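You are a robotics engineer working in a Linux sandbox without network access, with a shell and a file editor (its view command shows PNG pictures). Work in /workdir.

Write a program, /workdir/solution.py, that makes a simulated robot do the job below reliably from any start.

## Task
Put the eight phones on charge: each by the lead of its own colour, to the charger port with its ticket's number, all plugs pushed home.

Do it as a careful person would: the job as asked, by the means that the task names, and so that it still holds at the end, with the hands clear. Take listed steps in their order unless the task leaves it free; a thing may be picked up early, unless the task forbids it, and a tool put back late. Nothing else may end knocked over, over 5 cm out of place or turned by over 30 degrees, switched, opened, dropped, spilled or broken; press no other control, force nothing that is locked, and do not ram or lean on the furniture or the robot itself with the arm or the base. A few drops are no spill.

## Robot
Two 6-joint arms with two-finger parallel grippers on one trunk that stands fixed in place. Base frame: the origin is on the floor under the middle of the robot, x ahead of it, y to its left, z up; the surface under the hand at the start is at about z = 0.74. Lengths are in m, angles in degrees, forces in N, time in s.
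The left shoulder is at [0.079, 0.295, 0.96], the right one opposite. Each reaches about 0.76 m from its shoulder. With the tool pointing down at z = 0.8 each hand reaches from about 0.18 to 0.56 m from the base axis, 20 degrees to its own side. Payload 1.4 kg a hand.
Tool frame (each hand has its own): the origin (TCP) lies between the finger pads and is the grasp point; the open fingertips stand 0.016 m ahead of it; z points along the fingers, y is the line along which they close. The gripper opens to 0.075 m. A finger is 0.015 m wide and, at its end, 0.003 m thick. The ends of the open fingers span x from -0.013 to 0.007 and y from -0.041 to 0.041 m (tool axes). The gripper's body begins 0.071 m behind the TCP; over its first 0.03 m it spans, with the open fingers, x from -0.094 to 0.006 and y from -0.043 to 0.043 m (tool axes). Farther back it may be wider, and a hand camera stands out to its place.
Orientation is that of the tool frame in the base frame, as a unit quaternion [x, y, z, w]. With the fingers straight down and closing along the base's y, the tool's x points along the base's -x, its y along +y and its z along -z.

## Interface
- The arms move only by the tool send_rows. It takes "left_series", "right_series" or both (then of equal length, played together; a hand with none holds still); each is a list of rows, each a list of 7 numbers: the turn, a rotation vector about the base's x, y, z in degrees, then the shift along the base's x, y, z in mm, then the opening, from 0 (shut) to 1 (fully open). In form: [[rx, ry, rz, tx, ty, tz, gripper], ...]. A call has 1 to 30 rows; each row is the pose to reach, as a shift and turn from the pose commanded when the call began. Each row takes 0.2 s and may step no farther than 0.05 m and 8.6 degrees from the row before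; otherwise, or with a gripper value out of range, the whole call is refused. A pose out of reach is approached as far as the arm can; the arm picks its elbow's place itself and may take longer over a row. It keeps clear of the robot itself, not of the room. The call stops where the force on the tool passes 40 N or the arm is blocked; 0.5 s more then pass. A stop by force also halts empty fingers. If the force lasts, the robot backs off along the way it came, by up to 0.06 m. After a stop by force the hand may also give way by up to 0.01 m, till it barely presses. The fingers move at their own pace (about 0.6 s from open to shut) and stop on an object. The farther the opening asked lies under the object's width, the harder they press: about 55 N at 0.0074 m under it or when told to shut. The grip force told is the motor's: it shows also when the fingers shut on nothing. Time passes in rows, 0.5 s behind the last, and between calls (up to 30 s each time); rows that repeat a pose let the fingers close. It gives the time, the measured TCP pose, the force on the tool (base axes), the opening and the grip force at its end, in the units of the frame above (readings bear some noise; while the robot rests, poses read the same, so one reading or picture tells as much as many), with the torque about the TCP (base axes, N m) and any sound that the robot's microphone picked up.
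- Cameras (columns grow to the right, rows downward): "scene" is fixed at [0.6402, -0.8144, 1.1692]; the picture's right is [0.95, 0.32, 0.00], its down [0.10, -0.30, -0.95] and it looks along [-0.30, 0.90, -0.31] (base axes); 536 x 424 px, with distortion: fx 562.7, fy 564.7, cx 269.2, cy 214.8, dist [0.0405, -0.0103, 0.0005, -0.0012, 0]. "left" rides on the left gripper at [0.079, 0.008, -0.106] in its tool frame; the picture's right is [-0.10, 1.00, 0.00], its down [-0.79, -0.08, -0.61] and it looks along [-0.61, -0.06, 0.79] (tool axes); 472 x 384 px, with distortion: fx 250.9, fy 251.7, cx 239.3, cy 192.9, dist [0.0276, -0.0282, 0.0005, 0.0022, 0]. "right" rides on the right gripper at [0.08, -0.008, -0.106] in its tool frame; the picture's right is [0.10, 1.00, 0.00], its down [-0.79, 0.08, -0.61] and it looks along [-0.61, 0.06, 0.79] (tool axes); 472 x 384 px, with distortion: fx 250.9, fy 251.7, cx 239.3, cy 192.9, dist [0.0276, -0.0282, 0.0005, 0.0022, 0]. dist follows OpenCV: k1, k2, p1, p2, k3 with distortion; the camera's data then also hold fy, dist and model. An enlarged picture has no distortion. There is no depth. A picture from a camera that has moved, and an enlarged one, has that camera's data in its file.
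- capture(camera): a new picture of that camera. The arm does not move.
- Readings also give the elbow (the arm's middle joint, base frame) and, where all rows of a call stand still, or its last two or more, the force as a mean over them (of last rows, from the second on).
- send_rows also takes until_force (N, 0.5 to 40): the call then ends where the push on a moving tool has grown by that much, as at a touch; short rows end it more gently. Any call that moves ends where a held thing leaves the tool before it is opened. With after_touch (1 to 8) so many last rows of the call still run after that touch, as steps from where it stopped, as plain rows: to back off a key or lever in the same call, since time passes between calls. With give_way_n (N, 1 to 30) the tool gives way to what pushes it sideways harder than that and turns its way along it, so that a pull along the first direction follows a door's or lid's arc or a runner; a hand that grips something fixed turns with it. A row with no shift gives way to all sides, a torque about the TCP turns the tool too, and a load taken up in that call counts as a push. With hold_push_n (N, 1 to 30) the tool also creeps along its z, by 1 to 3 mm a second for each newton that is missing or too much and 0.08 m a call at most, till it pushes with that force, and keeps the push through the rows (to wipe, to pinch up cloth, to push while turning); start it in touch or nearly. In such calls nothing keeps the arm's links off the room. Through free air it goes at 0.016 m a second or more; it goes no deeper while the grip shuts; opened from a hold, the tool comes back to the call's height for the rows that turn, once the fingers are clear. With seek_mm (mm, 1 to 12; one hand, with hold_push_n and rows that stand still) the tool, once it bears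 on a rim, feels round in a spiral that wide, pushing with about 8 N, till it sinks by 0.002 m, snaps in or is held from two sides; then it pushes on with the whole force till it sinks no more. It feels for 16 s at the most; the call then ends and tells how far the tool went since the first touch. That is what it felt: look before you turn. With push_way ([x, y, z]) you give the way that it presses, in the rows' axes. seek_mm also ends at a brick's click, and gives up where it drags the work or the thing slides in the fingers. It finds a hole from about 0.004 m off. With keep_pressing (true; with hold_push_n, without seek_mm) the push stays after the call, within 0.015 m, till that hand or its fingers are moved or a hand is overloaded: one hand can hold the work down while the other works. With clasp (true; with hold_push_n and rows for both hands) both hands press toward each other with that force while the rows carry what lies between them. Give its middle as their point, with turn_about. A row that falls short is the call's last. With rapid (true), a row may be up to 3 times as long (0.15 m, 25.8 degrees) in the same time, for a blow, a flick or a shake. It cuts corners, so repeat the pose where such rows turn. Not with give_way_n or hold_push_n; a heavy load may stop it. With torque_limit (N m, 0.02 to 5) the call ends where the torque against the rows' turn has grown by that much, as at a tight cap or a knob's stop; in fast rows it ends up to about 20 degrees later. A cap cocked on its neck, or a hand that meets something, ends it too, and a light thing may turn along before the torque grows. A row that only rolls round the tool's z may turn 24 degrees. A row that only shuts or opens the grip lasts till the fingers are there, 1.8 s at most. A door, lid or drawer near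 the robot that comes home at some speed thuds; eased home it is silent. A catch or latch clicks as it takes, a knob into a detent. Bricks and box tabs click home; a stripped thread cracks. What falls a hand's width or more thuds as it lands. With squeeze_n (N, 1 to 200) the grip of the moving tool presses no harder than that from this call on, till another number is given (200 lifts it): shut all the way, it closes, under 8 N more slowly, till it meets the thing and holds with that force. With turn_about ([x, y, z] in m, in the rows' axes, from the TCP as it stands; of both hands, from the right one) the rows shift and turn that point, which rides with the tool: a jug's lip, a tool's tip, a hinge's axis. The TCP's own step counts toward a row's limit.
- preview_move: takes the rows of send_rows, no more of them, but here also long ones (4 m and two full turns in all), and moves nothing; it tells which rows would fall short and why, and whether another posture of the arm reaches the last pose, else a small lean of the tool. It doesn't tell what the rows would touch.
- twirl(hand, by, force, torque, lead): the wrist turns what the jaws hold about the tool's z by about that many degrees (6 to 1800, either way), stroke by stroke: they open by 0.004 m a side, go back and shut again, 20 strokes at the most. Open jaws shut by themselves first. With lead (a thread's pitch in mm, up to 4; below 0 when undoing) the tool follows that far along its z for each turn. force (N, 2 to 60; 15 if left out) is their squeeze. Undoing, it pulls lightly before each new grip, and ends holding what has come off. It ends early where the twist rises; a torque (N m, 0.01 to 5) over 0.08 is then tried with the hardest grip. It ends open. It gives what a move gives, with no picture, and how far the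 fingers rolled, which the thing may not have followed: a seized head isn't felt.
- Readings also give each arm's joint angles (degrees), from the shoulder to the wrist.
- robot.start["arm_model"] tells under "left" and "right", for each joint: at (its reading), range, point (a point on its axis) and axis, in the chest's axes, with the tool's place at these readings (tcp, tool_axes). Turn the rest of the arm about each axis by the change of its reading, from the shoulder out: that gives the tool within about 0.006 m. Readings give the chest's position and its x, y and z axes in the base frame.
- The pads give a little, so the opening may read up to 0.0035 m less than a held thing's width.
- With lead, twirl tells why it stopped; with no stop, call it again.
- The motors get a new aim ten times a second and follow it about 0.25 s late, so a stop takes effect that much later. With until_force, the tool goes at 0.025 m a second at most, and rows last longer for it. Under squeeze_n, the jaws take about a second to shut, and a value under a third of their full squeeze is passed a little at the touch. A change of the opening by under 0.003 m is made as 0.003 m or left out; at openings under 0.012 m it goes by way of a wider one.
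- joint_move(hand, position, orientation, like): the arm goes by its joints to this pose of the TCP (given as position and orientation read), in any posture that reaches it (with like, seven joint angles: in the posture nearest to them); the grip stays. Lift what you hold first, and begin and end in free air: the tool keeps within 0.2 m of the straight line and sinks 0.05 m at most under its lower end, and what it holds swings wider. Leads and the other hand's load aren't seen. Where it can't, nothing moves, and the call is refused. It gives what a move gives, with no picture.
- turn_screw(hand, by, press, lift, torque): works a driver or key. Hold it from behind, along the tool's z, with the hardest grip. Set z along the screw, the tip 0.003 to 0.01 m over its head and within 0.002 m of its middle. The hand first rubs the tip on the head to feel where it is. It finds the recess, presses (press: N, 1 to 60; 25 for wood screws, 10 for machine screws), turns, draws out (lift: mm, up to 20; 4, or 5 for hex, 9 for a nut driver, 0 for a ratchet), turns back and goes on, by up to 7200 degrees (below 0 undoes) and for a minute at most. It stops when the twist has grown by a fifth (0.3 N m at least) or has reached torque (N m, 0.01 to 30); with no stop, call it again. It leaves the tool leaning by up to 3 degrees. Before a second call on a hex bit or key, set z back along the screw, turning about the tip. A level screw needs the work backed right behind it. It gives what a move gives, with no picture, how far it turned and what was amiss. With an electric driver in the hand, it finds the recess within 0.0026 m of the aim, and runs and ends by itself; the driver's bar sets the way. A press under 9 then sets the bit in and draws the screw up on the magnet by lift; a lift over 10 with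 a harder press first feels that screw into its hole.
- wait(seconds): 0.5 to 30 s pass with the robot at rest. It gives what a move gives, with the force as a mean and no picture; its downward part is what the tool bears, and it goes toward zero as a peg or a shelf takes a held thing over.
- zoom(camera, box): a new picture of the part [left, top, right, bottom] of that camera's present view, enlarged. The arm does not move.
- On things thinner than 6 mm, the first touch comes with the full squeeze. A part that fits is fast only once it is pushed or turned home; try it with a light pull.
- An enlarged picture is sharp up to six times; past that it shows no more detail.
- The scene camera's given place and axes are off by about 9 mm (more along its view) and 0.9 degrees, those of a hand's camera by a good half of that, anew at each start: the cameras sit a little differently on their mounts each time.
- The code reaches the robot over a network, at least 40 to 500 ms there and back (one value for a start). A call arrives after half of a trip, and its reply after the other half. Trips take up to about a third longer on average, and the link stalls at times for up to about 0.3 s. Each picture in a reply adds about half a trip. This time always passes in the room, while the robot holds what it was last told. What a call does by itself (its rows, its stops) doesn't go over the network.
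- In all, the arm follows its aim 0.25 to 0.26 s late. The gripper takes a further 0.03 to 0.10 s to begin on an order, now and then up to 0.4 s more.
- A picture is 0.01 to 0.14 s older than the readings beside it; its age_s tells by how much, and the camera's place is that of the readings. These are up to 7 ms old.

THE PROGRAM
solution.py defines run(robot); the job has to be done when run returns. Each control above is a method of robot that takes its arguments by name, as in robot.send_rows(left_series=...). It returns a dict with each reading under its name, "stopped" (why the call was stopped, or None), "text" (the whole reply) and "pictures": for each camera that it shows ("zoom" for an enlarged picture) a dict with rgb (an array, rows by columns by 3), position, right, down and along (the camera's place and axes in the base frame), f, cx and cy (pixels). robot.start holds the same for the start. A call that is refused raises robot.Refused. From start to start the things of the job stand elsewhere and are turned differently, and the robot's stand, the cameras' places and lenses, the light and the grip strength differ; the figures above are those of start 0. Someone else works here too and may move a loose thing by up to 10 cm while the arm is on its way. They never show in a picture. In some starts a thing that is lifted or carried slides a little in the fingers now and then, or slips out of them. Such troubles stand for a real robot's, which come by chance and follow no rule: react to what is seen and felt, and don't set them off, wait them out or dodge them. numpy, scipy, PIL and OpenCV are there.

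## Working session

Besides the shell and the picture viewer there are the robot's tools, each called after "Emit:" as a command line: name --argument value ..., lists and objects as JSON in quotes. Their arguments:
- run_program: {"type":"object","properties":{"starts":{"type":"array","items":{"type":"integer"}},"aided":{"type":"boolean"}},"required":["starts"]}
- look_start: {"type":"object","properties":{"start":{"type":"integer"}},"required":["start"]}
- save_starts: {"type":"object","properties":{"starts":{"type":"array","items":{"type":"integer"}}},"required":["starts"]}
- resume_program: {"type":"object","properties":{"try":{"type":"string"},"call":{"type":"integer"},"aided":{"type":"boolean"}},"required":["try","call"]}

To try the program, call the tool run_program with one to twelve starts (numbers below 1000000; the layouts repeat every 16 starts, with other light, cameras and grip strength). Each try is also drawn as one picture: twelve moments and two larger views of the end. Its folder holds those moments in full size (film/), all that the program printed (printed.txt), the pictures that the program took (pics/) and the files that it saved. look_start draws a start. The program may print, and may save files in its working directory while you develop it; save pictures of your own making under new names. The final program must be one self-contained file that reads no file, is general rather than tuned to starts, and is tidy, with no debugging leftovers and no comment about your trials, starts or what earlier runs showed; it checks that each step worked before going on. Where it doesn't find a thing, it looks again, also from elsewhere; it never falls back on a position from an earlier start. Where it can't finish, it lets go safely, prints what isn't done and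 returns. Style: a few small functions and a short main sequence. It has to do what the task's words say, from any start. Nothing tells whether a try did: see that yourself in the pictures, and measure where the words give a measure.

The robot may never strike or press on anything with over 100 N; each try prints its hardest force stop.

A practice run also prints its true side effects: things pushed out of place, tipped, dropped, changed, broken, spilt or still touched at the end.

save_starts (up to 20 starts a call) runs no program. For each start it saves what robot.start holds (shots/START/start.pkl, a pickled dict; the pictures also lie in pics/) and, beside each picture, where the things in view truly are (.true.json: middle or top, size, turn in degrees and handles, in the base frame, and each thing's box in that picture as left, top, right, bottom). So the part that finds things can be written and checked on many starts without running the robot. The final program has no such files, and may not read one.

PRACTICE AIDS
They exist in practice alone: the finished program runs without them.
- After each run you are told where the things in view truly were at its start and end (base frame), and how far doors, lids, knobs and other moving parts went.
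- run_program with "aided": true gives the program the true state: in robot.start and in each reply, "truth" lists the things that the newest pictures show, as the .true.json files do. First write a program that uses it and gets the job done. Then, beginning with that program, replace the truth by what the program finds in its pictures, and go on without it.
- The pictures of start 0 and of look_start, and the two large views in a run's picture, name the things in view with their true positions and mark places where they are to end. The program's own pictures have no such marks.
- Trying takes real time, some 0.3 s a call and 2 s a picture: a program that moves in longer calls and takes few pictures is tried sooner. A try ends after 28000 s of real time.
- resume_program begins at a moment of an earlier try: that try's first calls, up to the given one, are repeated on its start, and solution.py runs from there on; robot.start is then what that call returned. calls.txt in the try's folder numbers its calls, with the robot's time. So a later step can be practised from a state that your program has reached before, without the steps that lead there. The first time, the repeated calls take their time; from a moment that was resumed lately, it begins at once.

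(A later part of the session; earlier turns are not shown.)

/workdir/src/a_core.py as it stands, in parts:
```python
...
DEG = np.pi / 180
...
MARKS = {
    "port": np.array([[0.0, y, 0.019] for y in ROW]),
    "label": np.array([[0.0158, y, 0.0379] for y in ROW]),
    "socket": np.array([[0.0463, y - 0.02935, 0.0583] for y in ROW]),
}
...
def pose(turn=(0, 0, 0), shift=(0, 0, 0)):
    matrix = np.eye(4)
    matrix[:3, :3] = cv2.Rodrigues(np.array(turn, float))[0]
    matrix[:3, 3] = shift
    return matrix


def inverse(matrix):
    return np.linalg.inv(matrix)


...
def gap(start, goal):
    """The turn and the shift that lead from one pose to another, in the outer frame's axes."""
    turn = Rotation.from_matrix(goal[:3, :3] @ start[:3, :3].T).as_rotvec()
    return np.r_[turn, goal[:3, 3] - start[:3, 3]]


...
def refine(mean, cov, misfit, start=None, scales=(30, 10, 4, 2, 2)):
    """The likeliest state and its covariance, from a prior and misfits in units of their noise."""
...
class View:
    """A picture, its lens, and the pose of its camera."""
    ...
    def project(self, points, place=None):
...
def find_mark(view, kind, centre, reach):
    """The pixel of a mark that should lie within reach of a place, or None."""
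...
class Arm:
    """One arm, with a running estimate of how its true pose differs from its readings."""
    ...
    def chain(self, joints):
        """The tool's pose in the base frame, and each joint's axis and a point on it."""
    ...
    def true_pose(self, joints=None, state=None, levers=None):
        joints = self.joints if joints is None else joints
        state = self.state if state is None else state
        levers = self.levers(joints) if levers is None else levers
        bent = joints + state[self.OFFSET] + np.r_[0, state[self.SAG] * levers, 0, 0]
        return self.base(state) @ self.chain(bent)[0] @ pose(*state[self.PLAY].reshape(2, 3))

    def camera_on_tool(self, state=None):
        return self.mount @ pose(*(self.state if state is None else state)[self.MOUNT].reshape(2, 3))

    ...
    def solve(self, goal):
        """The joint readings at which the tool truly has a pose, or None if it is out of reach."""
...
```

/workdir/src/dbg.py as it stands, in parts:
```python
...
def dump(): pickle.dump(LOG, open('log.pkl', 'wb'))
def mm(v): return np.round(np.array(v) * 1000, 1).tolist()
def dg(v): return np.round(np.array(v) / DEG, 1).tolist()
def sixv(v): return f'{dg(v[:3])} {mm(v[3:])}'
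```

View /workdir/v/a.png

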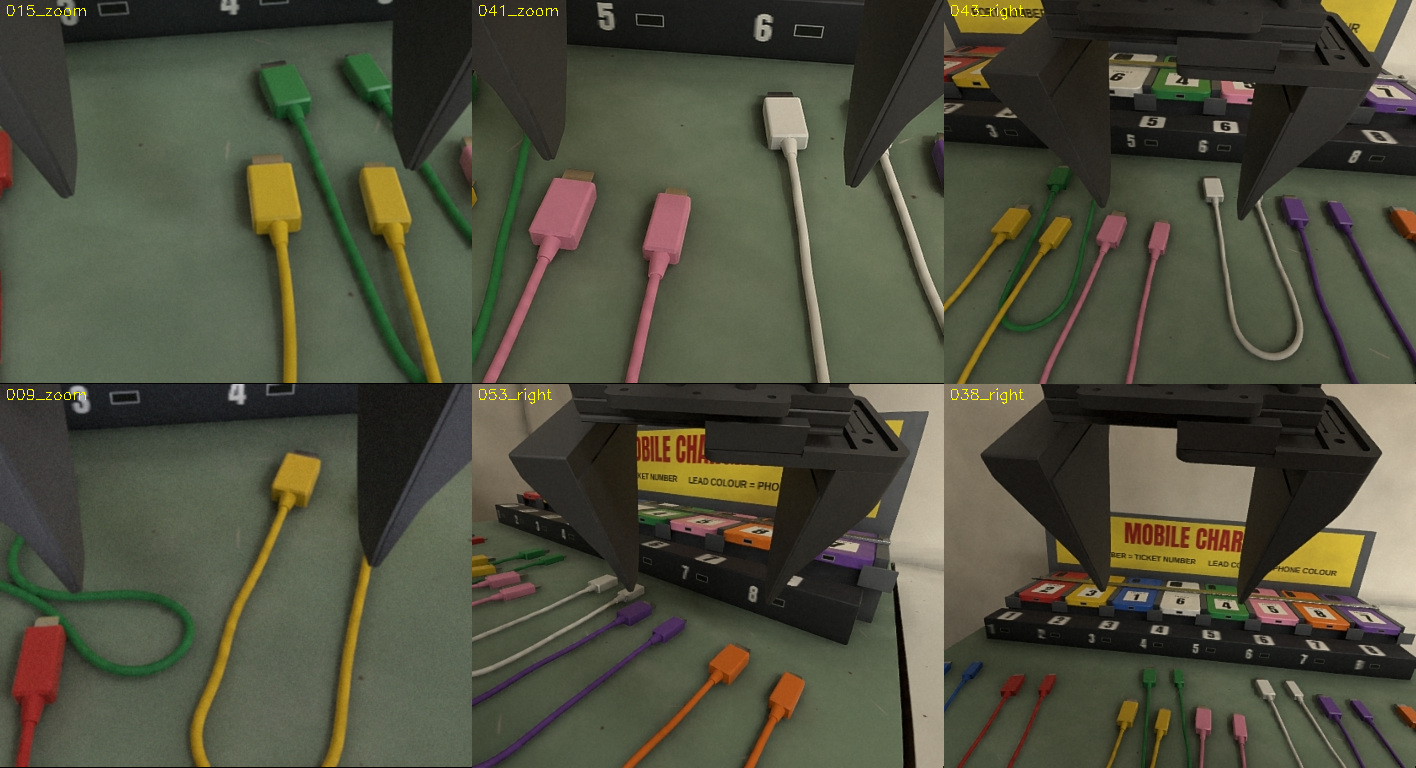

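```bash
cd /workdir; cat > off.py <<'E'
import pickle,sys,numpy as np,cv2
exec(open('src/a_core.py').read()); exec(open('src/dbg.py').read())
class R: pass
def load(run):
    L=pickle.load(open(f'runs/{run}/log.pkl','rb'))
    for p in L: p['rgb']=cv2.imdecode(p['rgb'],1)
    return L
def fake(s):
    r=R(); r.start=pickle.load(open(f'shots/{s%16}/start.pkl','rb')); return r
def pnp(v):
    for reach,kinds in ((0.015,['label']),(0.005,MARKS),(0.002,MARKS),(0.002,MARKS)):
        m=[(p,find_mark(v,k,p,reach)) for k in kinds for p in MARKS[k]]
        m=[(p,x) for p,x in m if x is not None]
        if len(m)<2: continue
        P,U=map(np.array,zip(*m)); T0=v.place
        s,c=refine(np.zeros(6),np.diag([.05,.05,.05,.02,.02,.02])**2,lambda s:(v.project(P,T0@pose(s[:3],s[3:]))-U).ravel()/0.2)
        v.place=T0@pose(s[:3],s[3:])
    return (P,U,c) if len(m)>=2 else None
E
cat > t.py <<'E'
from off import *
from scipy.optimize import least_squares
for s in (13,9,5,14):
  L=load(f'006_start{s}')
  for side in ('left','right'):
    ps=[p for p in L if p['side']==side and p['tag']=='cal']
    if not ps: continue
    a=Arm(fake(s),side); D=[]
    for p in ps:
        v=View(p,p['place']); r=pnp(v)
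        if r is None or len(r[0])<5: print('few'); continue
        D.append((v,p['joints'],r))
        print('  n',len(r[0]),'rms',np.abs(v.project(r[0])-r[1]).mean().round(3),dg(p['joints']),mm(v.place[:3,3]),sixv(np.sqrt(np.diag(r[2]))))
    m0=np.zeros(19);m0[15:19]=[0,.5,.1,.74]
    def res(x):
        st=np.r_[x,np.zeros(6)];st[0]=0
        out=[(x-m0)/Arm.DOUBT[:19]]
        for v,j,r in D:
            g=gap(a.true_pose(j,st)@a.camera_on_tool(st),v.place); out.append(g/Arm.PLAY_SIZE)
        return np.concatenate(out)
    r=least_squares(res,m0); x=r.x
    print(s,side,dg(x[:6]),x[6:9].round(3),sixv(x[9:15]),x[15:].round(4))
    for g in r.fun[19:].reshape(-1,6): print('     ',sixv(g*Arm.PLAY_SIZE))
E
python3 t.py
```

```text
few
  n 12 rms 0.057 [30.5, 19.8, 115.2, 16.0, 103.8, 23.6] [-157.8, 44.9, 150.8] [0.2, 0.1, 0.0] [0.3, 0.7, 0.1]
  n 9 rms 0.066 [17.2, 8.6, 116.8, 41.8, 93.2, 12.6] [-212.0, 140.3, 226.2] [0.5, 0.1, 0.0] [0.6, 2.4, 0.3]
  n 10 rms 0.077 [4.1, 9.3, 132.4, 5.9, 92.2, -0.1] [-170.0, 211.9, 141.8] [0.2, 0.1, 0.0] [0.4, 0.9, 0.2]
  n 7 rms 0.07 [-16.0, 7.4, 140.3, 7.5, 69.0, -46.0] [-201.5, 341.6, 117.2] [0.2, 0.3, 0.2] [1.3, 1.2, 0.7]
  n 8 rms 0.045 [10.8, 3.4, 147.2, 1.9, 109.0, 32.5] [-228.6, 153.4, 110.5] [0.3, 0.2, 0.1] [0.8, 1.3, 0.3]
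13 left [0.0, 2.0, -3.1, 4.3, -0.0, 2.8] [-0.001 -0.065 -0.042] [-0.1, 0.1, -0.6] [3.6, -3.6, 14.2] [-0.0207  0.469   0.0756  0.7406]
      [0.2, 0.2, -0.0] [1.2, -1.0, 0.1]
      [0.3, -0.1, 0.1] [-0.3, -0.8, 1.1]
      [-0.1, 0.0, 0.0] [0.4, -0.2, 0.2]
      [-0.2, -0.0, -0.1] [-0.2, 0.7, -0.6]
      [-0.2, -0.2, -0.1] [-1.0, 1.3, -0.9]
  n 10 rms 0.046 [48.3, 36.0, 92.1, 44.8, 97.1, 47.5] [-256.8, -94.6, 176.8] [0.2, 0.1, 0.0] [0.4, 1.2, 0.4]
  n 14 rms 0.052 [48.0, 45.9, 71.7, 40.9, 110.7, 43.9] [-173.6, -41.5, 161.3] [0.2, 0.1, 0.0] [0.3, 0.8, 0.2]
  n 12 rms 0.041 [39.9, 29.7, 86.2, 56.1, 97.3, 39.4] [-218.5, -144.5, 245.6] [0.3, 0.1, 0.0] [0.5, 1.7, 0.2]
  n 13 rms 0.051 [31.3, 23.9, 111.9, 18.7, 104.9, 27.5] [-177.2, -217.3, 149.7] [0.2, 0.1, 0.0] [0.3, 0.8, 0.2]
  n 8 rms 0.034 [19.9, 9.6, 138.6, 2.2, 85.1, -8.5] [-216.4, -358.7, 127.4] [0.3, 0.2, 0.1] [1.1, 1.4, 0.4]
  n 9 rms 0.069 [42.1, 23.0, 119.1, 26.5, 118.3, 68.6] [-240.2, -140.7, 119.9] [0.3, 0.1, 0.1] [0.7, 1.3, 0.3]
13 right [0.0, 1.4, -0.8, -0.8, 0.0, 0.3] [ 0.003 -0.142  0.013] [0.1, -0.5, -0.5] [2.7, -6.6, -8.0] [-0.0015  0.4736  0.1033  0.732 ]
      [-0.1, -0.2, -0.2] [-0.1, 3.3, -1.2]
      [-0.5, 0.3, 0.2] [1.7, 4.7, 0.3]
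      [-0.0, 0.1, -0.1] [-1.8, 1.0, 1.6]
      [0.1, 0.1, 0.1] [0.9, -2.8, 0.5]
      [0.3, -0.1, 0.2] [0.4, -3.4, -0.6]
      [0.1, -0.1, -0.2] [-1.1, -2.8, -0.1]
  n 8 rms 0.054 [7.3, 8.3, 134.2, 27.6, 91.8, 5.5] [-262.8, 92.4, 182.7] [0.4, 0.1, 0.0] [0.4, 2.3, 0.7]
  n 12 rms 0.16 [13.9, 14.9, 125.4, 10.6, 96.9, 10.6] [-176.0, 46.1, 157.7] [0.2, 0.1, 0.0] [0.3, 0.9, 0.2]
  n 8 rms 0.074 [-2.2, 9.3, 118.1, 42.2, 91.1, -3.6] [-220.8, 139.8, 239.0] [0.5, 0.1, 0.0] [0.7, 2.6, 0.3]
  n 10 rms 0.091 [-14.0, 14.2, 127.0, 10.0, 84.5, -13.8] [-183.5, 208.0, 155.7] [0.3, 0.1, 0.0] [0.5, 1.2, 0.3]
few
  n 8 rms 0.066 [-12.8, 6.5, 146.5, -3.0, 99.3, 13.2] [-242.0, 144.1, 121.4] [0.3, 0.2, 0.1] [1.0, 1.6, 0.3]
9 left [0.0, 0.7, -2.6, 2.1, -1.1, 1.2] [ 0.01  -0.052  0.023] [-0.2, 0.3, -0.2] [4.1, -1.1, -3.8] [-0.0042  0.4794  0.1854  0.7367]
      [0.1, -0.0, 0.0] [-1.1, -0.1, 0.5]
      [0.3, 0.2, 0.0] [0.8, -0.5, -0.2]
      [0.0, -0.2, 0.0] [0.6, -0.1, 0.3]
      [-0.2, -0.0, -0.0] [0.2, 0.4, 0.1]
      [-0.2, -0.1, -0.1] [-0.5, 0.3, -0.6]
  n 10 rms 0.033 [22.5, 24.3, 113.6, 34.9, 93.3, 22.0] [-265.5, 92.8, 175.5] [0.3, 0.1, 0.0] [0.4, 1.5, 0.4]
  n 11 rms 0.041 [25.1, 33.3, 98.6, 23.5, 101.1, 22.4] [-170.3, 46.3, 153.7] [0.2, 0.1, 0.0] [0.3, 0.9, 0.2]
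  n 11 rms 0.054 [13.9, 25.3, 97.6, 49.9, 93.4, 13.6] [-214.7, 138.0, 234.3] [0.3, 0.1, 0.0] [0.5, 1.7, 0.2]
  n 10 rms 0.063 [3.6, 23.8, 114.8, 14.3, 92.6, 3.1] [-182.8, 210.8, 150.3] [0.3, 0.1, 0.0] [0.5, 1.1, 0.3]
  n 6 rms 0.031 [-12.5, 21.3, 123.2, 14.7, 71.3, -38.3] [-209.6, 349.1, 129.8] [0.3, 0.3, 0.2] [1.6, 1.5, 1.4]
  n 7 rms 0.037 [8.7, 18.1, 131.1, 8.5, 108.2, 34.5] [-242.7, 142.8, 118.3] [0.3, 0.2, 0.1] [1.0, 1.6, 0.4]
5 left [0.0, 2.1, -4.1, -0.6, -0.3, -1.0] [-0.01  -0.139  0.013] [-0.4, 0.3, 0.1] [5.2, -1.1, -3.1] [-0.0161  0.5433  0.0782  0.7346]
      [0.3, -0.2, -0.1] [-1.8, -0.5, 0.3]
      [0.1, 0.3, 0.1] [2.3, -1.7, 0.4]
      [0.2, -0.2, -0.0] [1.0, -1.1, 0.5]
      [-0.2, 0.2, -0.0] [0.7, 0.8, -0.1]
      [-0.3, -0.1, 0.1] [-0.6, 1.3, 0.1]
      [-0.2, -0.1, -0.3] [-1.6, 1.1, -0.8]
few
  n 12 rms 0.077 [25.1, 27.4, 108.2, 15.7, 102.3, 24.1] [-173.2, 54.9, 148.4] [0.2, 0.1, 0.0] [0.3, 0.7, 0.1]
  n 9 rms 0.05 [14.1, 19.9, 102.9, 46.9, 93.8, 15.3] [-214.5, 138.3, 238.4] [0.4, 0.1, 0.0] [0.6, 2.2, 0.2]
  n 10 rms 0.101 [3.0, 20.9, 117.8, 10.9, 92.1, 4.3] [-171.0, 209.4, 151.5] [0.3, 0.1, 0.0] [0.5, 1.0, 0.2]
  n 6 rms 0.094 [-14.3, 18.5, 126.4, 11.7, 70.0, -38.2] [-204.9, 345.8, 128.4] [0.3, 0.3, 0.2] [1.6, 1.5, 1.4]
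  n 7 rms 0.028 [8.6, 14.6, 134.5, 5.5, 108.1, 35.9] [-233.8, 147.1, 120.7] [0.3, 0.2, 0.1] [0.9, 1.5, 0.4]
14 left [0.0, 2.2, -3.9, 2.3, -0.4, -2.5] [-0.006 -0.092  0.036] [0.6, -0.5, -0.1] [1.4, 3.8, 6.6] [-0.014   0.5301  0.0795  0.7376]
      [0.1, 0.2, -0.0] [1.3, -1.3, 0.1]
      [0.3, -0.2, -0.0] [0.1, -0.9, 1.0]
      [-0.1, 0.1, -0.2] [1.2, -0.3, -0.1]
      [-0.1, -0.0, 0.2] [-0.9, 1.1, -0.2]
      [-0.2, -0.1, -0.1] [-1.6, 1.5, -0.7]
  n 11 rms 0.091 [44.0, 39.8, 85.7, 44.9, 97.5, 45.3] [-260.5, -95.6, 178.4] [0.2, 0.1, 0.0] [0.4, 1.2, 0.4]
  n 16 rms 0.065 [43.6, 51.3, 62.2, 42.1, 110.8, 41.4] [-171.6, -48.1, 162.2] [0.2, 0.0, 0.0] [0.2, 0.7, 0.1]
  n 12 rms 0.037 [36.1, 38.0, 73.7, 58.3, 97.6, 37.9] [-211.9, -139.3, 243.8] [0.3, 0.1, 0.0] [0.4, 1.6, 0.2]
  n 13 rms 0.061 [28.1, 30.1, 102.7, 19.4, 104.3, 26.5] [-178.2, -213.8, 149.7] [0.2, 0.1, 0.0] [0.3, 0.8, 0.2]
  n 5 rms 0.067 [16.8, 16.8, 129.2, 3.2, 84.3, -9.5] [-218.9, -357.2, 128.8] [0.4, 0.3, 0.2] [1.8, 2.1, 1.2]
  n 9 rms 0.055 [37.8, 28.4, 110.4, 26.8, 117.7, 66.1] [-237.0, -134.9, 124.5] [0.3, 0.1, 0.1] [0.7, 1.3, 0.3]
14 right [0.0, 1.2, -0.1, 0.4, -0.6, -1.1] [-0.005 -0.109  0.039] [0.6, -0.0, -0.6] [7.8, -3.9, -8.4] [-0.009   0.5135  0.101   0.7306]
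      [0.0, -0.1, -0.1] [-1.0, 4.2, -0.8]
      [-0.4, 0.3, 0.2] [1.5, 4.4, 0.1]
      [-0.1, -0.0, -0.2] [-0.9, -0.1, 1.3]
      [0.0, 0.1, -0.0] [1.5, -2.6, -0.1]
      [0.3, 0.0, 0.1] [-0.1, -3.2, -0.2]
      [0.0, -0.1, -0.1] [-1.0, -2.7, 0.2]
```

```bash
cd /workdir; cat > t.py <<'E'
from off import *
for s in (13,14):
  L=load(f'006_start{s}')
  for side in ('left','right'):
    a=Arm(fake(s),side)
    for p in L:
        if p['side']!=side or p['box']: continue
        T=np.eye(4);T[:3,:3]=np.array([p[k] for k in('right','down','along')]).T;T[:3,3]=p['position']
        print(side,dg(p['joints']),sixv(gap(a.chain(p['joints'])[0]@a.mount,T)))
E
python3 t.py
```

```text
left [43.5, -3.4, 118.4, 38.1, 113.3, 37.8] [-0.1, -0.1, 0.1] [0.3, 0.1, 0.4]
left [34.3, -20.5, 132.2, 38.3, 109.1, 29.4] [0.0, -0.0, -0.0] [0.2, -0.2, 0.2]
left [58.0, 8.1, 105.8, 45.6, 119.0, 52.5] [-0.1, -0.0, 0.1] [0.5, -0.0, 0.4]
left [55.5, -11.6, 124.9, 45.0, 118.3, 49.9] [-0.1, -0.0, 0.1] [-0.2, -0.2, 0.5]
left [30.1, 11.2, 127.2, 31.3, 95.0, 25.9] [0.0, -0.0, 0.1] [-0.1, -0.1, -0.2]
left [30.5, 19.8, 115.2, 16.0, 103.8, 23.6] [-0.0, -0.0, 0.0] [0.2, 0.1, 0.0]
left [17.2, 8.6, 116.8, 41.8, 93.2, 12.6] [0.0, 0.1, 0.1] [-0.3, -0.3, -0.3]
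left [4.1, 9.3, 132.4, 5.9, 92.2, -0.1] [0.0, -0.0, 0.1] [0.2, 0.1, 0.4]
left [-16.0, 7.4, 140.3, 7.5, 69.0, -46.0] [-0.0, 0.0, 0.1] [-0.6, -0.2, -0.2]
left [10.8, 3.4, 147.2, 1.9, 109.0, 32.5] [0.0, 0.0, -0.0] [0.1, 0.0, 0.4]
right [62.7, 35.6, 66.9, 59.5, 120.3, 57.5] [0.0, -0.0, 0.0] [-0.0, 0.2, 0.5]
right [61.5, 16.1, 96.3, 49.0, 120.7, 56.1] [0.0, 0.0, -0.0] [0.4, 0.2, -0.1]
right [71.1, 30.4, 74.6, 62.1, 122.7, 67.4] [-0.0, 0.0, -0.1] [0.5, 0.1, -0.1]
right [48.3, 36.0, 92.1, 44.8, 97.1, 47.5] [0.0, -0.0, 0.0] [-0.1, 0.3, 0.0]
right [48.0, 45.9, 71.7, 40.9, 110.7, 43.9] [0.0, 0.0, 0.1] [-0.3, 0.4, 0.3]
right [39.9, 29.7, 86.2, 56.1, 97.3, 39.4] [0.1, 0.2, -0.0] [-0.6, -0.4, -0.4]
right [31.3, 23.9, 111.9, 18.7, 104.9, 27.5] [-0.0, -0.0, -0.0] [0.1, 0.3, 0.1]
right [19.9, 9.6, 138.6, 2.2, 85.1, -8.5] [0.0, -0.0, -0.0] [-0.1, 0.2, 0.4]
right [42.1, 23.0, 119.1, 26.5, 118.3, 68.6] [0.0, -0.0, -0.0] [0.7, -0.3, 0.1]
left [43.8, -3.1, 118.6, 37.3, 113.2, 37.5] [-0.0, -0.1, 0.0] [0.6, -0.1, 0.2]
left [23.2, 19.1, 119.6, 30.8, 94.5, 25.0] [-0.0, -0.0, -0.1] [0.1, -0.0, -0.2]
left [25.1, 27.4, 108.2, 15.7, 102.3, 24.1] [-0.0, -0.0, -0.1] [0.1, -0.1, -0.1]
left [14.1, 19.9, 102.9, 46.9, 93.8, 15.3] [-0.0, 0.0, -0.0] [0.3, -0.1, -0.4]
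left [3.0, 20.9, 117.8, 10.9, 92.1, 4.3] [-0.3, -0.1, -0.1] [0.4, 0.0, -0.3]
left [-14.3, 18.5, 126.4, 11.7, 70.0, -38.2] [-0.0, 0.1, -0.0] [-0.4, -0.1, -0.1]
left [8.6, 14.6, 134.5, 5.5, 108.1, 35.9] [-0.1, -0.1, -0.1] [0.6, 0.1, 0.1]
right [62.6, 36.3, 66.4, 59.4, 120.7, 57.4] [-0.1, 0.0, 0.0] [0.1, -0.1, 0.1]
right [44.0, 39.8, 85.7, 44.9, 97.5, 45.3] [0.0, 0.0, -0.0] [0.4, 0.0, 0.5]
right [43.6, 51.3, 62.2, 42.1, 110.8, 41.4] [-0.1, 0.1, 0.0] [0.4, 0.1, 0.1]
right [36.1, 38.0, 73.7, 58.3, 97.6, 37.9] [-0.1, 0.0, -0.0] [0.3, -0.4, 0.2]
right [28.1, 30.1, 102.7, 19.4, 104.3, 26.5] [-0.0, -0.1, -0.1] [0.5, 0.2, 0.7]
right [16.8, 16.8, 129.2, 3.2, 84.3, -9.5] [-0.1, -0.2, -0.1] [-0.0, 0.1, 0.7]
right [37.8, 28.4, 110.4, 26.8, 117.7, 66.1] [0.0, -0.0, -0.1] [1.3, -0.5, 0.8]
```

```bash
cd /workdir; cat > t.py <<'E'
from off import *
from scipy.optimize import least_squares
import os
if not os.path.exists('cal.pkl'):
  S=[]
  for s in (13,9,5,14):
    L=load(f'006_start{s}')
    for side in ('left','right'):
      D=[]
      for p in L:
        if p['side']!=side or p['tag']!='cal': continue
        v=View(p,p['place']); r=pnp(v)
        if r is None or len(r[0])<5: continue
        D.append((v.place,p['joints'],r[2]))
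      if D: S.append((s,side,D))
  pickle.dump(S,open('cal.pkl','wb'))
S=pickle.load(open('cal.pkl','rb'))
for name,idx in (('none',[]),('tilt',[0,1]),('scale',[2]),('g1',[3]),('gains',[3,4,5,6,7,8]),('scale+tilt',[0,1,2]),('bl',[9])):
  print(name)
  for s,side,D in S:
    a=Arm(fake(s),side)
    m0=np.zeros(29);m0[15:19]=[0,.5,.1,.74]
    dd=np.r_[Arm.DOUBT[:19],np.full(10,1e-7)]; dd[19+np.array(idx,int)]=0.05; dd[0]=1e-7
    def res(z):
        x=m0+z*dd
        st=np.r_[x[:19],np.zeros(6)];e=x[19:]
        out=[z];pj=None
        for T,j,c in D:
            T=T.copy();T[:3,3]*=1+e[2]
            jj=j+e[3:9]*(j-np.array([30,30,100,30,90,0])*DEG)
            jj[0]+=e[9]*(np.sign(j[0]-pj) if pj is not None else -1); pj=j[0]
            M=pose([e[0],e[1],0])@a.true_pose(jj,st)@a.camera_on_tool(st)
            g=gap(np.eye(4),inverse(T)@M)
            C=c+np.diag(np.r_[[.1*DEG]*3,[.0005]*3]**2)
            out.append(np.linalg.solve(np.linalg.cholesky(C),g))
        return np.concatenate(out)
    r=least_squares(res,m0*0); x=m0+r.x*dd
    print('  ',s,side,'cost %.1f'%(2*r.cost),dg(x[1:6]),x[6:9].round(3),mm(x[12:15]),x[15:19].round(4),x[19:][idx].round(4))
E
python3 t.py
```

```text
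none
   13 left cost 43.9 [2.3, -3.1, 4.1, 0.0, 2.9] [ 0.018 -0.117 -0.037] [3.1, -4.2, 14.1] [-0.0194  0.4689  0.0754  0.7386] []
   13 right cost 242.7 [1.2, -0.4, -1.2, -0.1, 0.2] [ 0.032 -0.206  0.073] [3.8, -9.4, -7.0] [0.0014 0.4718 0.1039 0.728 ] []
   9 left cost 27.6 [1.4, -2.9, 2.0, -1.3, 1.3] [ 0.017 -0.097  0.053] [3.3, -2.0, -5.0] [-0.004   0.4784  0.1845  0.7344] []
   5 left cost 74.9 [2.6, -3.8, -1.3, -0.5, -0.9] [-0.003 -0.185  0.018] [4.8, -2.9, -5.5] [-0.0145  0.5403  0.0784  0.7303] []
   14 left cost 52.0 [2.6, -4.2, 2.3, -0.3, -2.3] [ 0.008 -0.145  0.077] [2.3, 2.5, 6.0] [-0.0105  0.5307  0.0811  0.7363] []
   14 right cost 218.5 [1.2, -0.2, 0.1, -0.6, -1.3] [ 0.016 -0.163  0.109] [8.5, -6.8, -5.8] [-0.0044  0.5146  0.1021  0.7264] []
tilt
   13 left cost 40.3 [2.7, -3.4, 4.3, 0.0, 2.8] [ 0.016 -0.12  -0.031] [3.5, -2.8, 13.7] [-0.0204  0.468   0.0756  0.7373] [-0.0005 -0.0114]
   13 right cost 234.3 [0.4, 0.2, -1.5, -0.6, 0.5] [ 0.011 -0.173  0.1  ] [2.8, -11.1, -7.1] [-0.0015  0.4694  0.1043  0.7317] [-0.0136  0.001 ]
   9 left cost 24.3 [1.6, -3.0, 2.0, -1.3, 1.3] [ 0.02  -0.105  0.067] [3.6, -1.8, -5.1] [-0.0044  0.4773  0.1842  0.7332] [ 0.0026 -0.0087]
   5 left cost 74.2 [2.6, -3.8, -1.3, -0.5, -1.0] [ 0.003 -0.186  0.004] [4.6, -2.4, -5.4] [-0.0149  0.5409  0.0787  0.7303] [-0.0026  0.0013]
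   14 left cost 51.8 [2.5, -4.2, 2.3, -0.3, -2.4] [ 0.01  -0.142  0.071] [2.2, 2.3, 6.2] [-0.0106  0.5311  0.0812  0.7364] [-0.0011  0.0026]
   14 right cost 203.7 [0.1, 0.3, -0.2, -0.7, -1.1] [-0.001 -0.122  0.109] [8.1, -9.2, -4.6] [-0.007   0.5174  0.1036  0.7342] [-0.0133  0.0184]
scale
   13 left cost 17.1 [0.5, 0.5, 2.5, -0.1, 3.5] [ 0.028 -0.008 -0.083] [1.1, -2.6, 15.0] [-0.0082  0.4528  0.0827  0.7402] [-0.0365]
   13 right cost 33.0 [0.4, -0.2, -0.1, -0.2, 0.2] [ 0.027  0.023 -0.057] [1.0, -0.6, 0.9] [-0.0008  0.4701  0.0926  0.7435] [-0.0478]
   9 left cost 15.6 [-0.0, -0.2, 0.8, -1.2, 1.4] [ 0.009 -0.006  0.018] [0.3, 1.9, -2.9] [-0.0035  0.4658  0.185   0.7385] [-0.032]
   5 left cost 21.8 [0.3, -0.1, -2.4, -0.7, -0.5] [-0.011 -0.019 -0.066] [3.4, 1.3, -2.4] [-0.0071  0.5249  0.0854  0.7379] [-0.0391]
   14 left cost 9.9 [0.0, 0.6, 0.1, -0.5, -1.7] [ 0.005 -0.005  0.009] [-0.6, 3.8, 8.6] [6.000e-04 5.100e-01 8.860e-02 7.386e-01] [-0.0447]
   14 right cost 18.8 [0.7, -0.6, 1.6, -0.8, -1.3] [ 0.016  0.035 -0.004] [6.2, 2.1, 1.7] [-0.0058  0.5127  0.0923  0.7433] [-0.0489]
g1
   13 left cost 42.9 [2.0, -2.7, 4.0, 0.0, 2.9] [ 0.023 -0.116 -0.041] [2.9, -4.3, 14.2] [-0.0188  0.4679  0.076   0.7385] [0.0041]
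   13 right cost 177.6 [-0.1, 0.7, -0.9, -0.2, -0.2] [ 0.054 -0.173 -0.004] [4.1, -7.1, -4.8] [0.0161 0.4666 0.1046 0.7321] [0.0355]
   9 left cost 27.0 [1.2, -2.6, 1.9, -1.3, 1.2] [ 0.018 -0.095  0.049] [3.3, -2.2, -5.1] [-0.0023  0.4774  0.1852  0.7345] [0.0036]
   5 left cost 66.7 [1.6, -2.5, -1.5, -0.5, -1.0] [ 0.007 -0.174 -0.004] [4.2, -2.7, -5.2] [-0.0123  0.5368  0.0804  0.7314] [0.0126]
   14 left cost 50.6 [2.1, -3.7, 2.2, -0.3, -2.3] [ 0.014 -0.143  0.073] [2.0, 2.3, 6.2] [-0.0092  0.529   0.082   0.7363] [0.0057]
   14 right cost 117.8 [-0.8, 1.4, 0.7, -0.8, -1.7] [ 0.046 -0.112  0.011] [9.0, -4.0, -2.7] [0.0105 0.5086 0.1021 0.7333] [0.0469]
gains
   13 left cost 23.4 [2.3, -2.7, 3.6, -0.1, 3.2] [ 0.011 -0.013  0.021] [1.7, -1.6, 11.5] [-0.01    0.4645  0.0765  0.74  ] [0.0107 0.0375 0.0356 0.0364 0.0084 0.0034]
   13 right cost 58.5 [0.3, -0.6, 0.3, -0.2, -0.7] [ 0.012 -0.014  0.092] [0.1, -5.8, -2.6] [0.0131 0.469  0.102  0.7352] [0.0513 0.053  0.0445 0.0446 0.0032 0.0234]
   9 left cost 22.0 [1.2, -2.7, 2.0, -1.2, 1.3] [ 0.02  -0.041 -0.038] [1.4, -0.8, -4.7] [-0.0015  0.477   0.1836  0.7353] [0.0054 0.0217 0.0163 0.001  0.0058 0.0021]
   5 left cost 43.9 [1.8, -3.0, -1.3, -0.7, -0.8] [ 0.018 -0.061 -0.073] [3.1, -1.0, -4.8] [-0.0081  0.5384  0.0793  0.7325] [ 0.0133  0.0215  0.0298  0.0153 -0.001   0.0024]
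   14 left cost 25.8 [2.0, -3.3, 2.0, -0.5, -2.1] [ 0.016 -0.023  0.012] [0.3, 4.6, 4.9] [-0.0008  0.5265  0.0821  0.7368] [0.013  0.0299 0.0361 0.0238 0.004  0.0054]
   14 right cost 37.3 [-0.1, -0.3, 2.1, -0.8, -2.2] [0.024 0.005 0.091] [6.2, -2.9, -0.9] [0.0069 0.5128 0.1013 0.7357] [ 0.0551  0.0452  0.0421  0.0378 -0.0018  0.021 ]
scale+tilt
   13 left cost 12.0 [0.7, 0.5, 2.6, -0.2, 3.6] [ 0.013 -0.014 -0.056] [1.6, -1.6, 14.5] [-0.0077  0.45    0.0825  0.7395] [ 0.0047 -0.0135 -0.0383]
   13 right cost 18.4 [0.8, -0.1, -0.1, -0.8, 0.4] [ 0.01   0.036 -0.025] [0.0, 0.1, 0.1] [-0.0014  0.4647  0.0919  0.7403] [-0.0035 -0.0208 -0.0501]
   9 left cost 7.4 [0.1, 0.2, 0.6, -1.2, 1.4] [0.012 0.002 0.032] [0.0, 3.2, -2.4] [-0.0043  0.4611  0.1847  0.7374] [ 0.004  -0.0146 -0.0395]
   5 left cost 18.8 [0.5, 0.0, -2.4, -0.7, -0.5] [-0.012 -0.018 -0.052] [3.6, 1.8, -2.4] [-0.0068  0.5224  0.0859  0.7364] [ 0.0012 -0.0098 -0.0418]
   14 left cost 8.9 [-0.0, 0.7, 0.1, -0.5, -1.6] [-0.003 -0.007  0.023] [-0.5, 3.9, 8.5] [0.0015 0.5085 0.0885 0.7387] [ 0.0034 -0.0042 -0.0462]
   14 right cost 16.9 [0.9, -0.6, 1.7, -0.9, -1.3] [0.016 0.033 0.001] [6.0, 2.9, 1.5] [-0.0054  0.5108  0.0916  0.7413] [ 0.0018 -0.0087 -0.0504]
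bl
   13 left cost 40.7 [2.2, -2.8, 4.1, 0.0, 2.8] [ 0.016 -0.111 -0.069] [3.4, -4.2, 11.9] [-0.022   0.4657  0.0754  0.739 ] [-0.0023]
   13 right cost 218.5 [1.6, -0.8, -0.9, 0.2, -0.2] [ 0.027 -0.209 -0.01 ] [0.5, -8.3, -11.1] [0.013  0.4672 0.1029 0.7299] [-0.0056]
   9 left cost 27.5 [1.4, -2.9, 2.0, -1.3, 1.3] [ 0.016 -0.097  0.052] [3.3, -2.0, -5.1] [-0.0039  0.4783  0.1845  0.7344] [-0.0001]
   5 left cost 74.7 [2.6, -3.8, -1.3, -0.5, -0.9] [-0.004 -0.186  0.017] [4.8, -2.8, -5.7] [-0.0144  0.5402  0.0784  0.7305] [-0.0003]
   14 left cost 41.5 [2.4, -3.6, 2.2, -0.3, -2.4] [ 0.002 -0.135  0.017] [2.8, 2.4, 1.8] [-0.0155  0.524   0.0807  0.7369] [-0.0039]
   14 right cost 199.1 [1.6, -0.5, 0.4, -0.4, -1.7] [ 0.012 -0.172  0.037] [5.3, -6.0, -9.8] [0.0061 0.5101 0.101  0.7279] [-0.0048]
```

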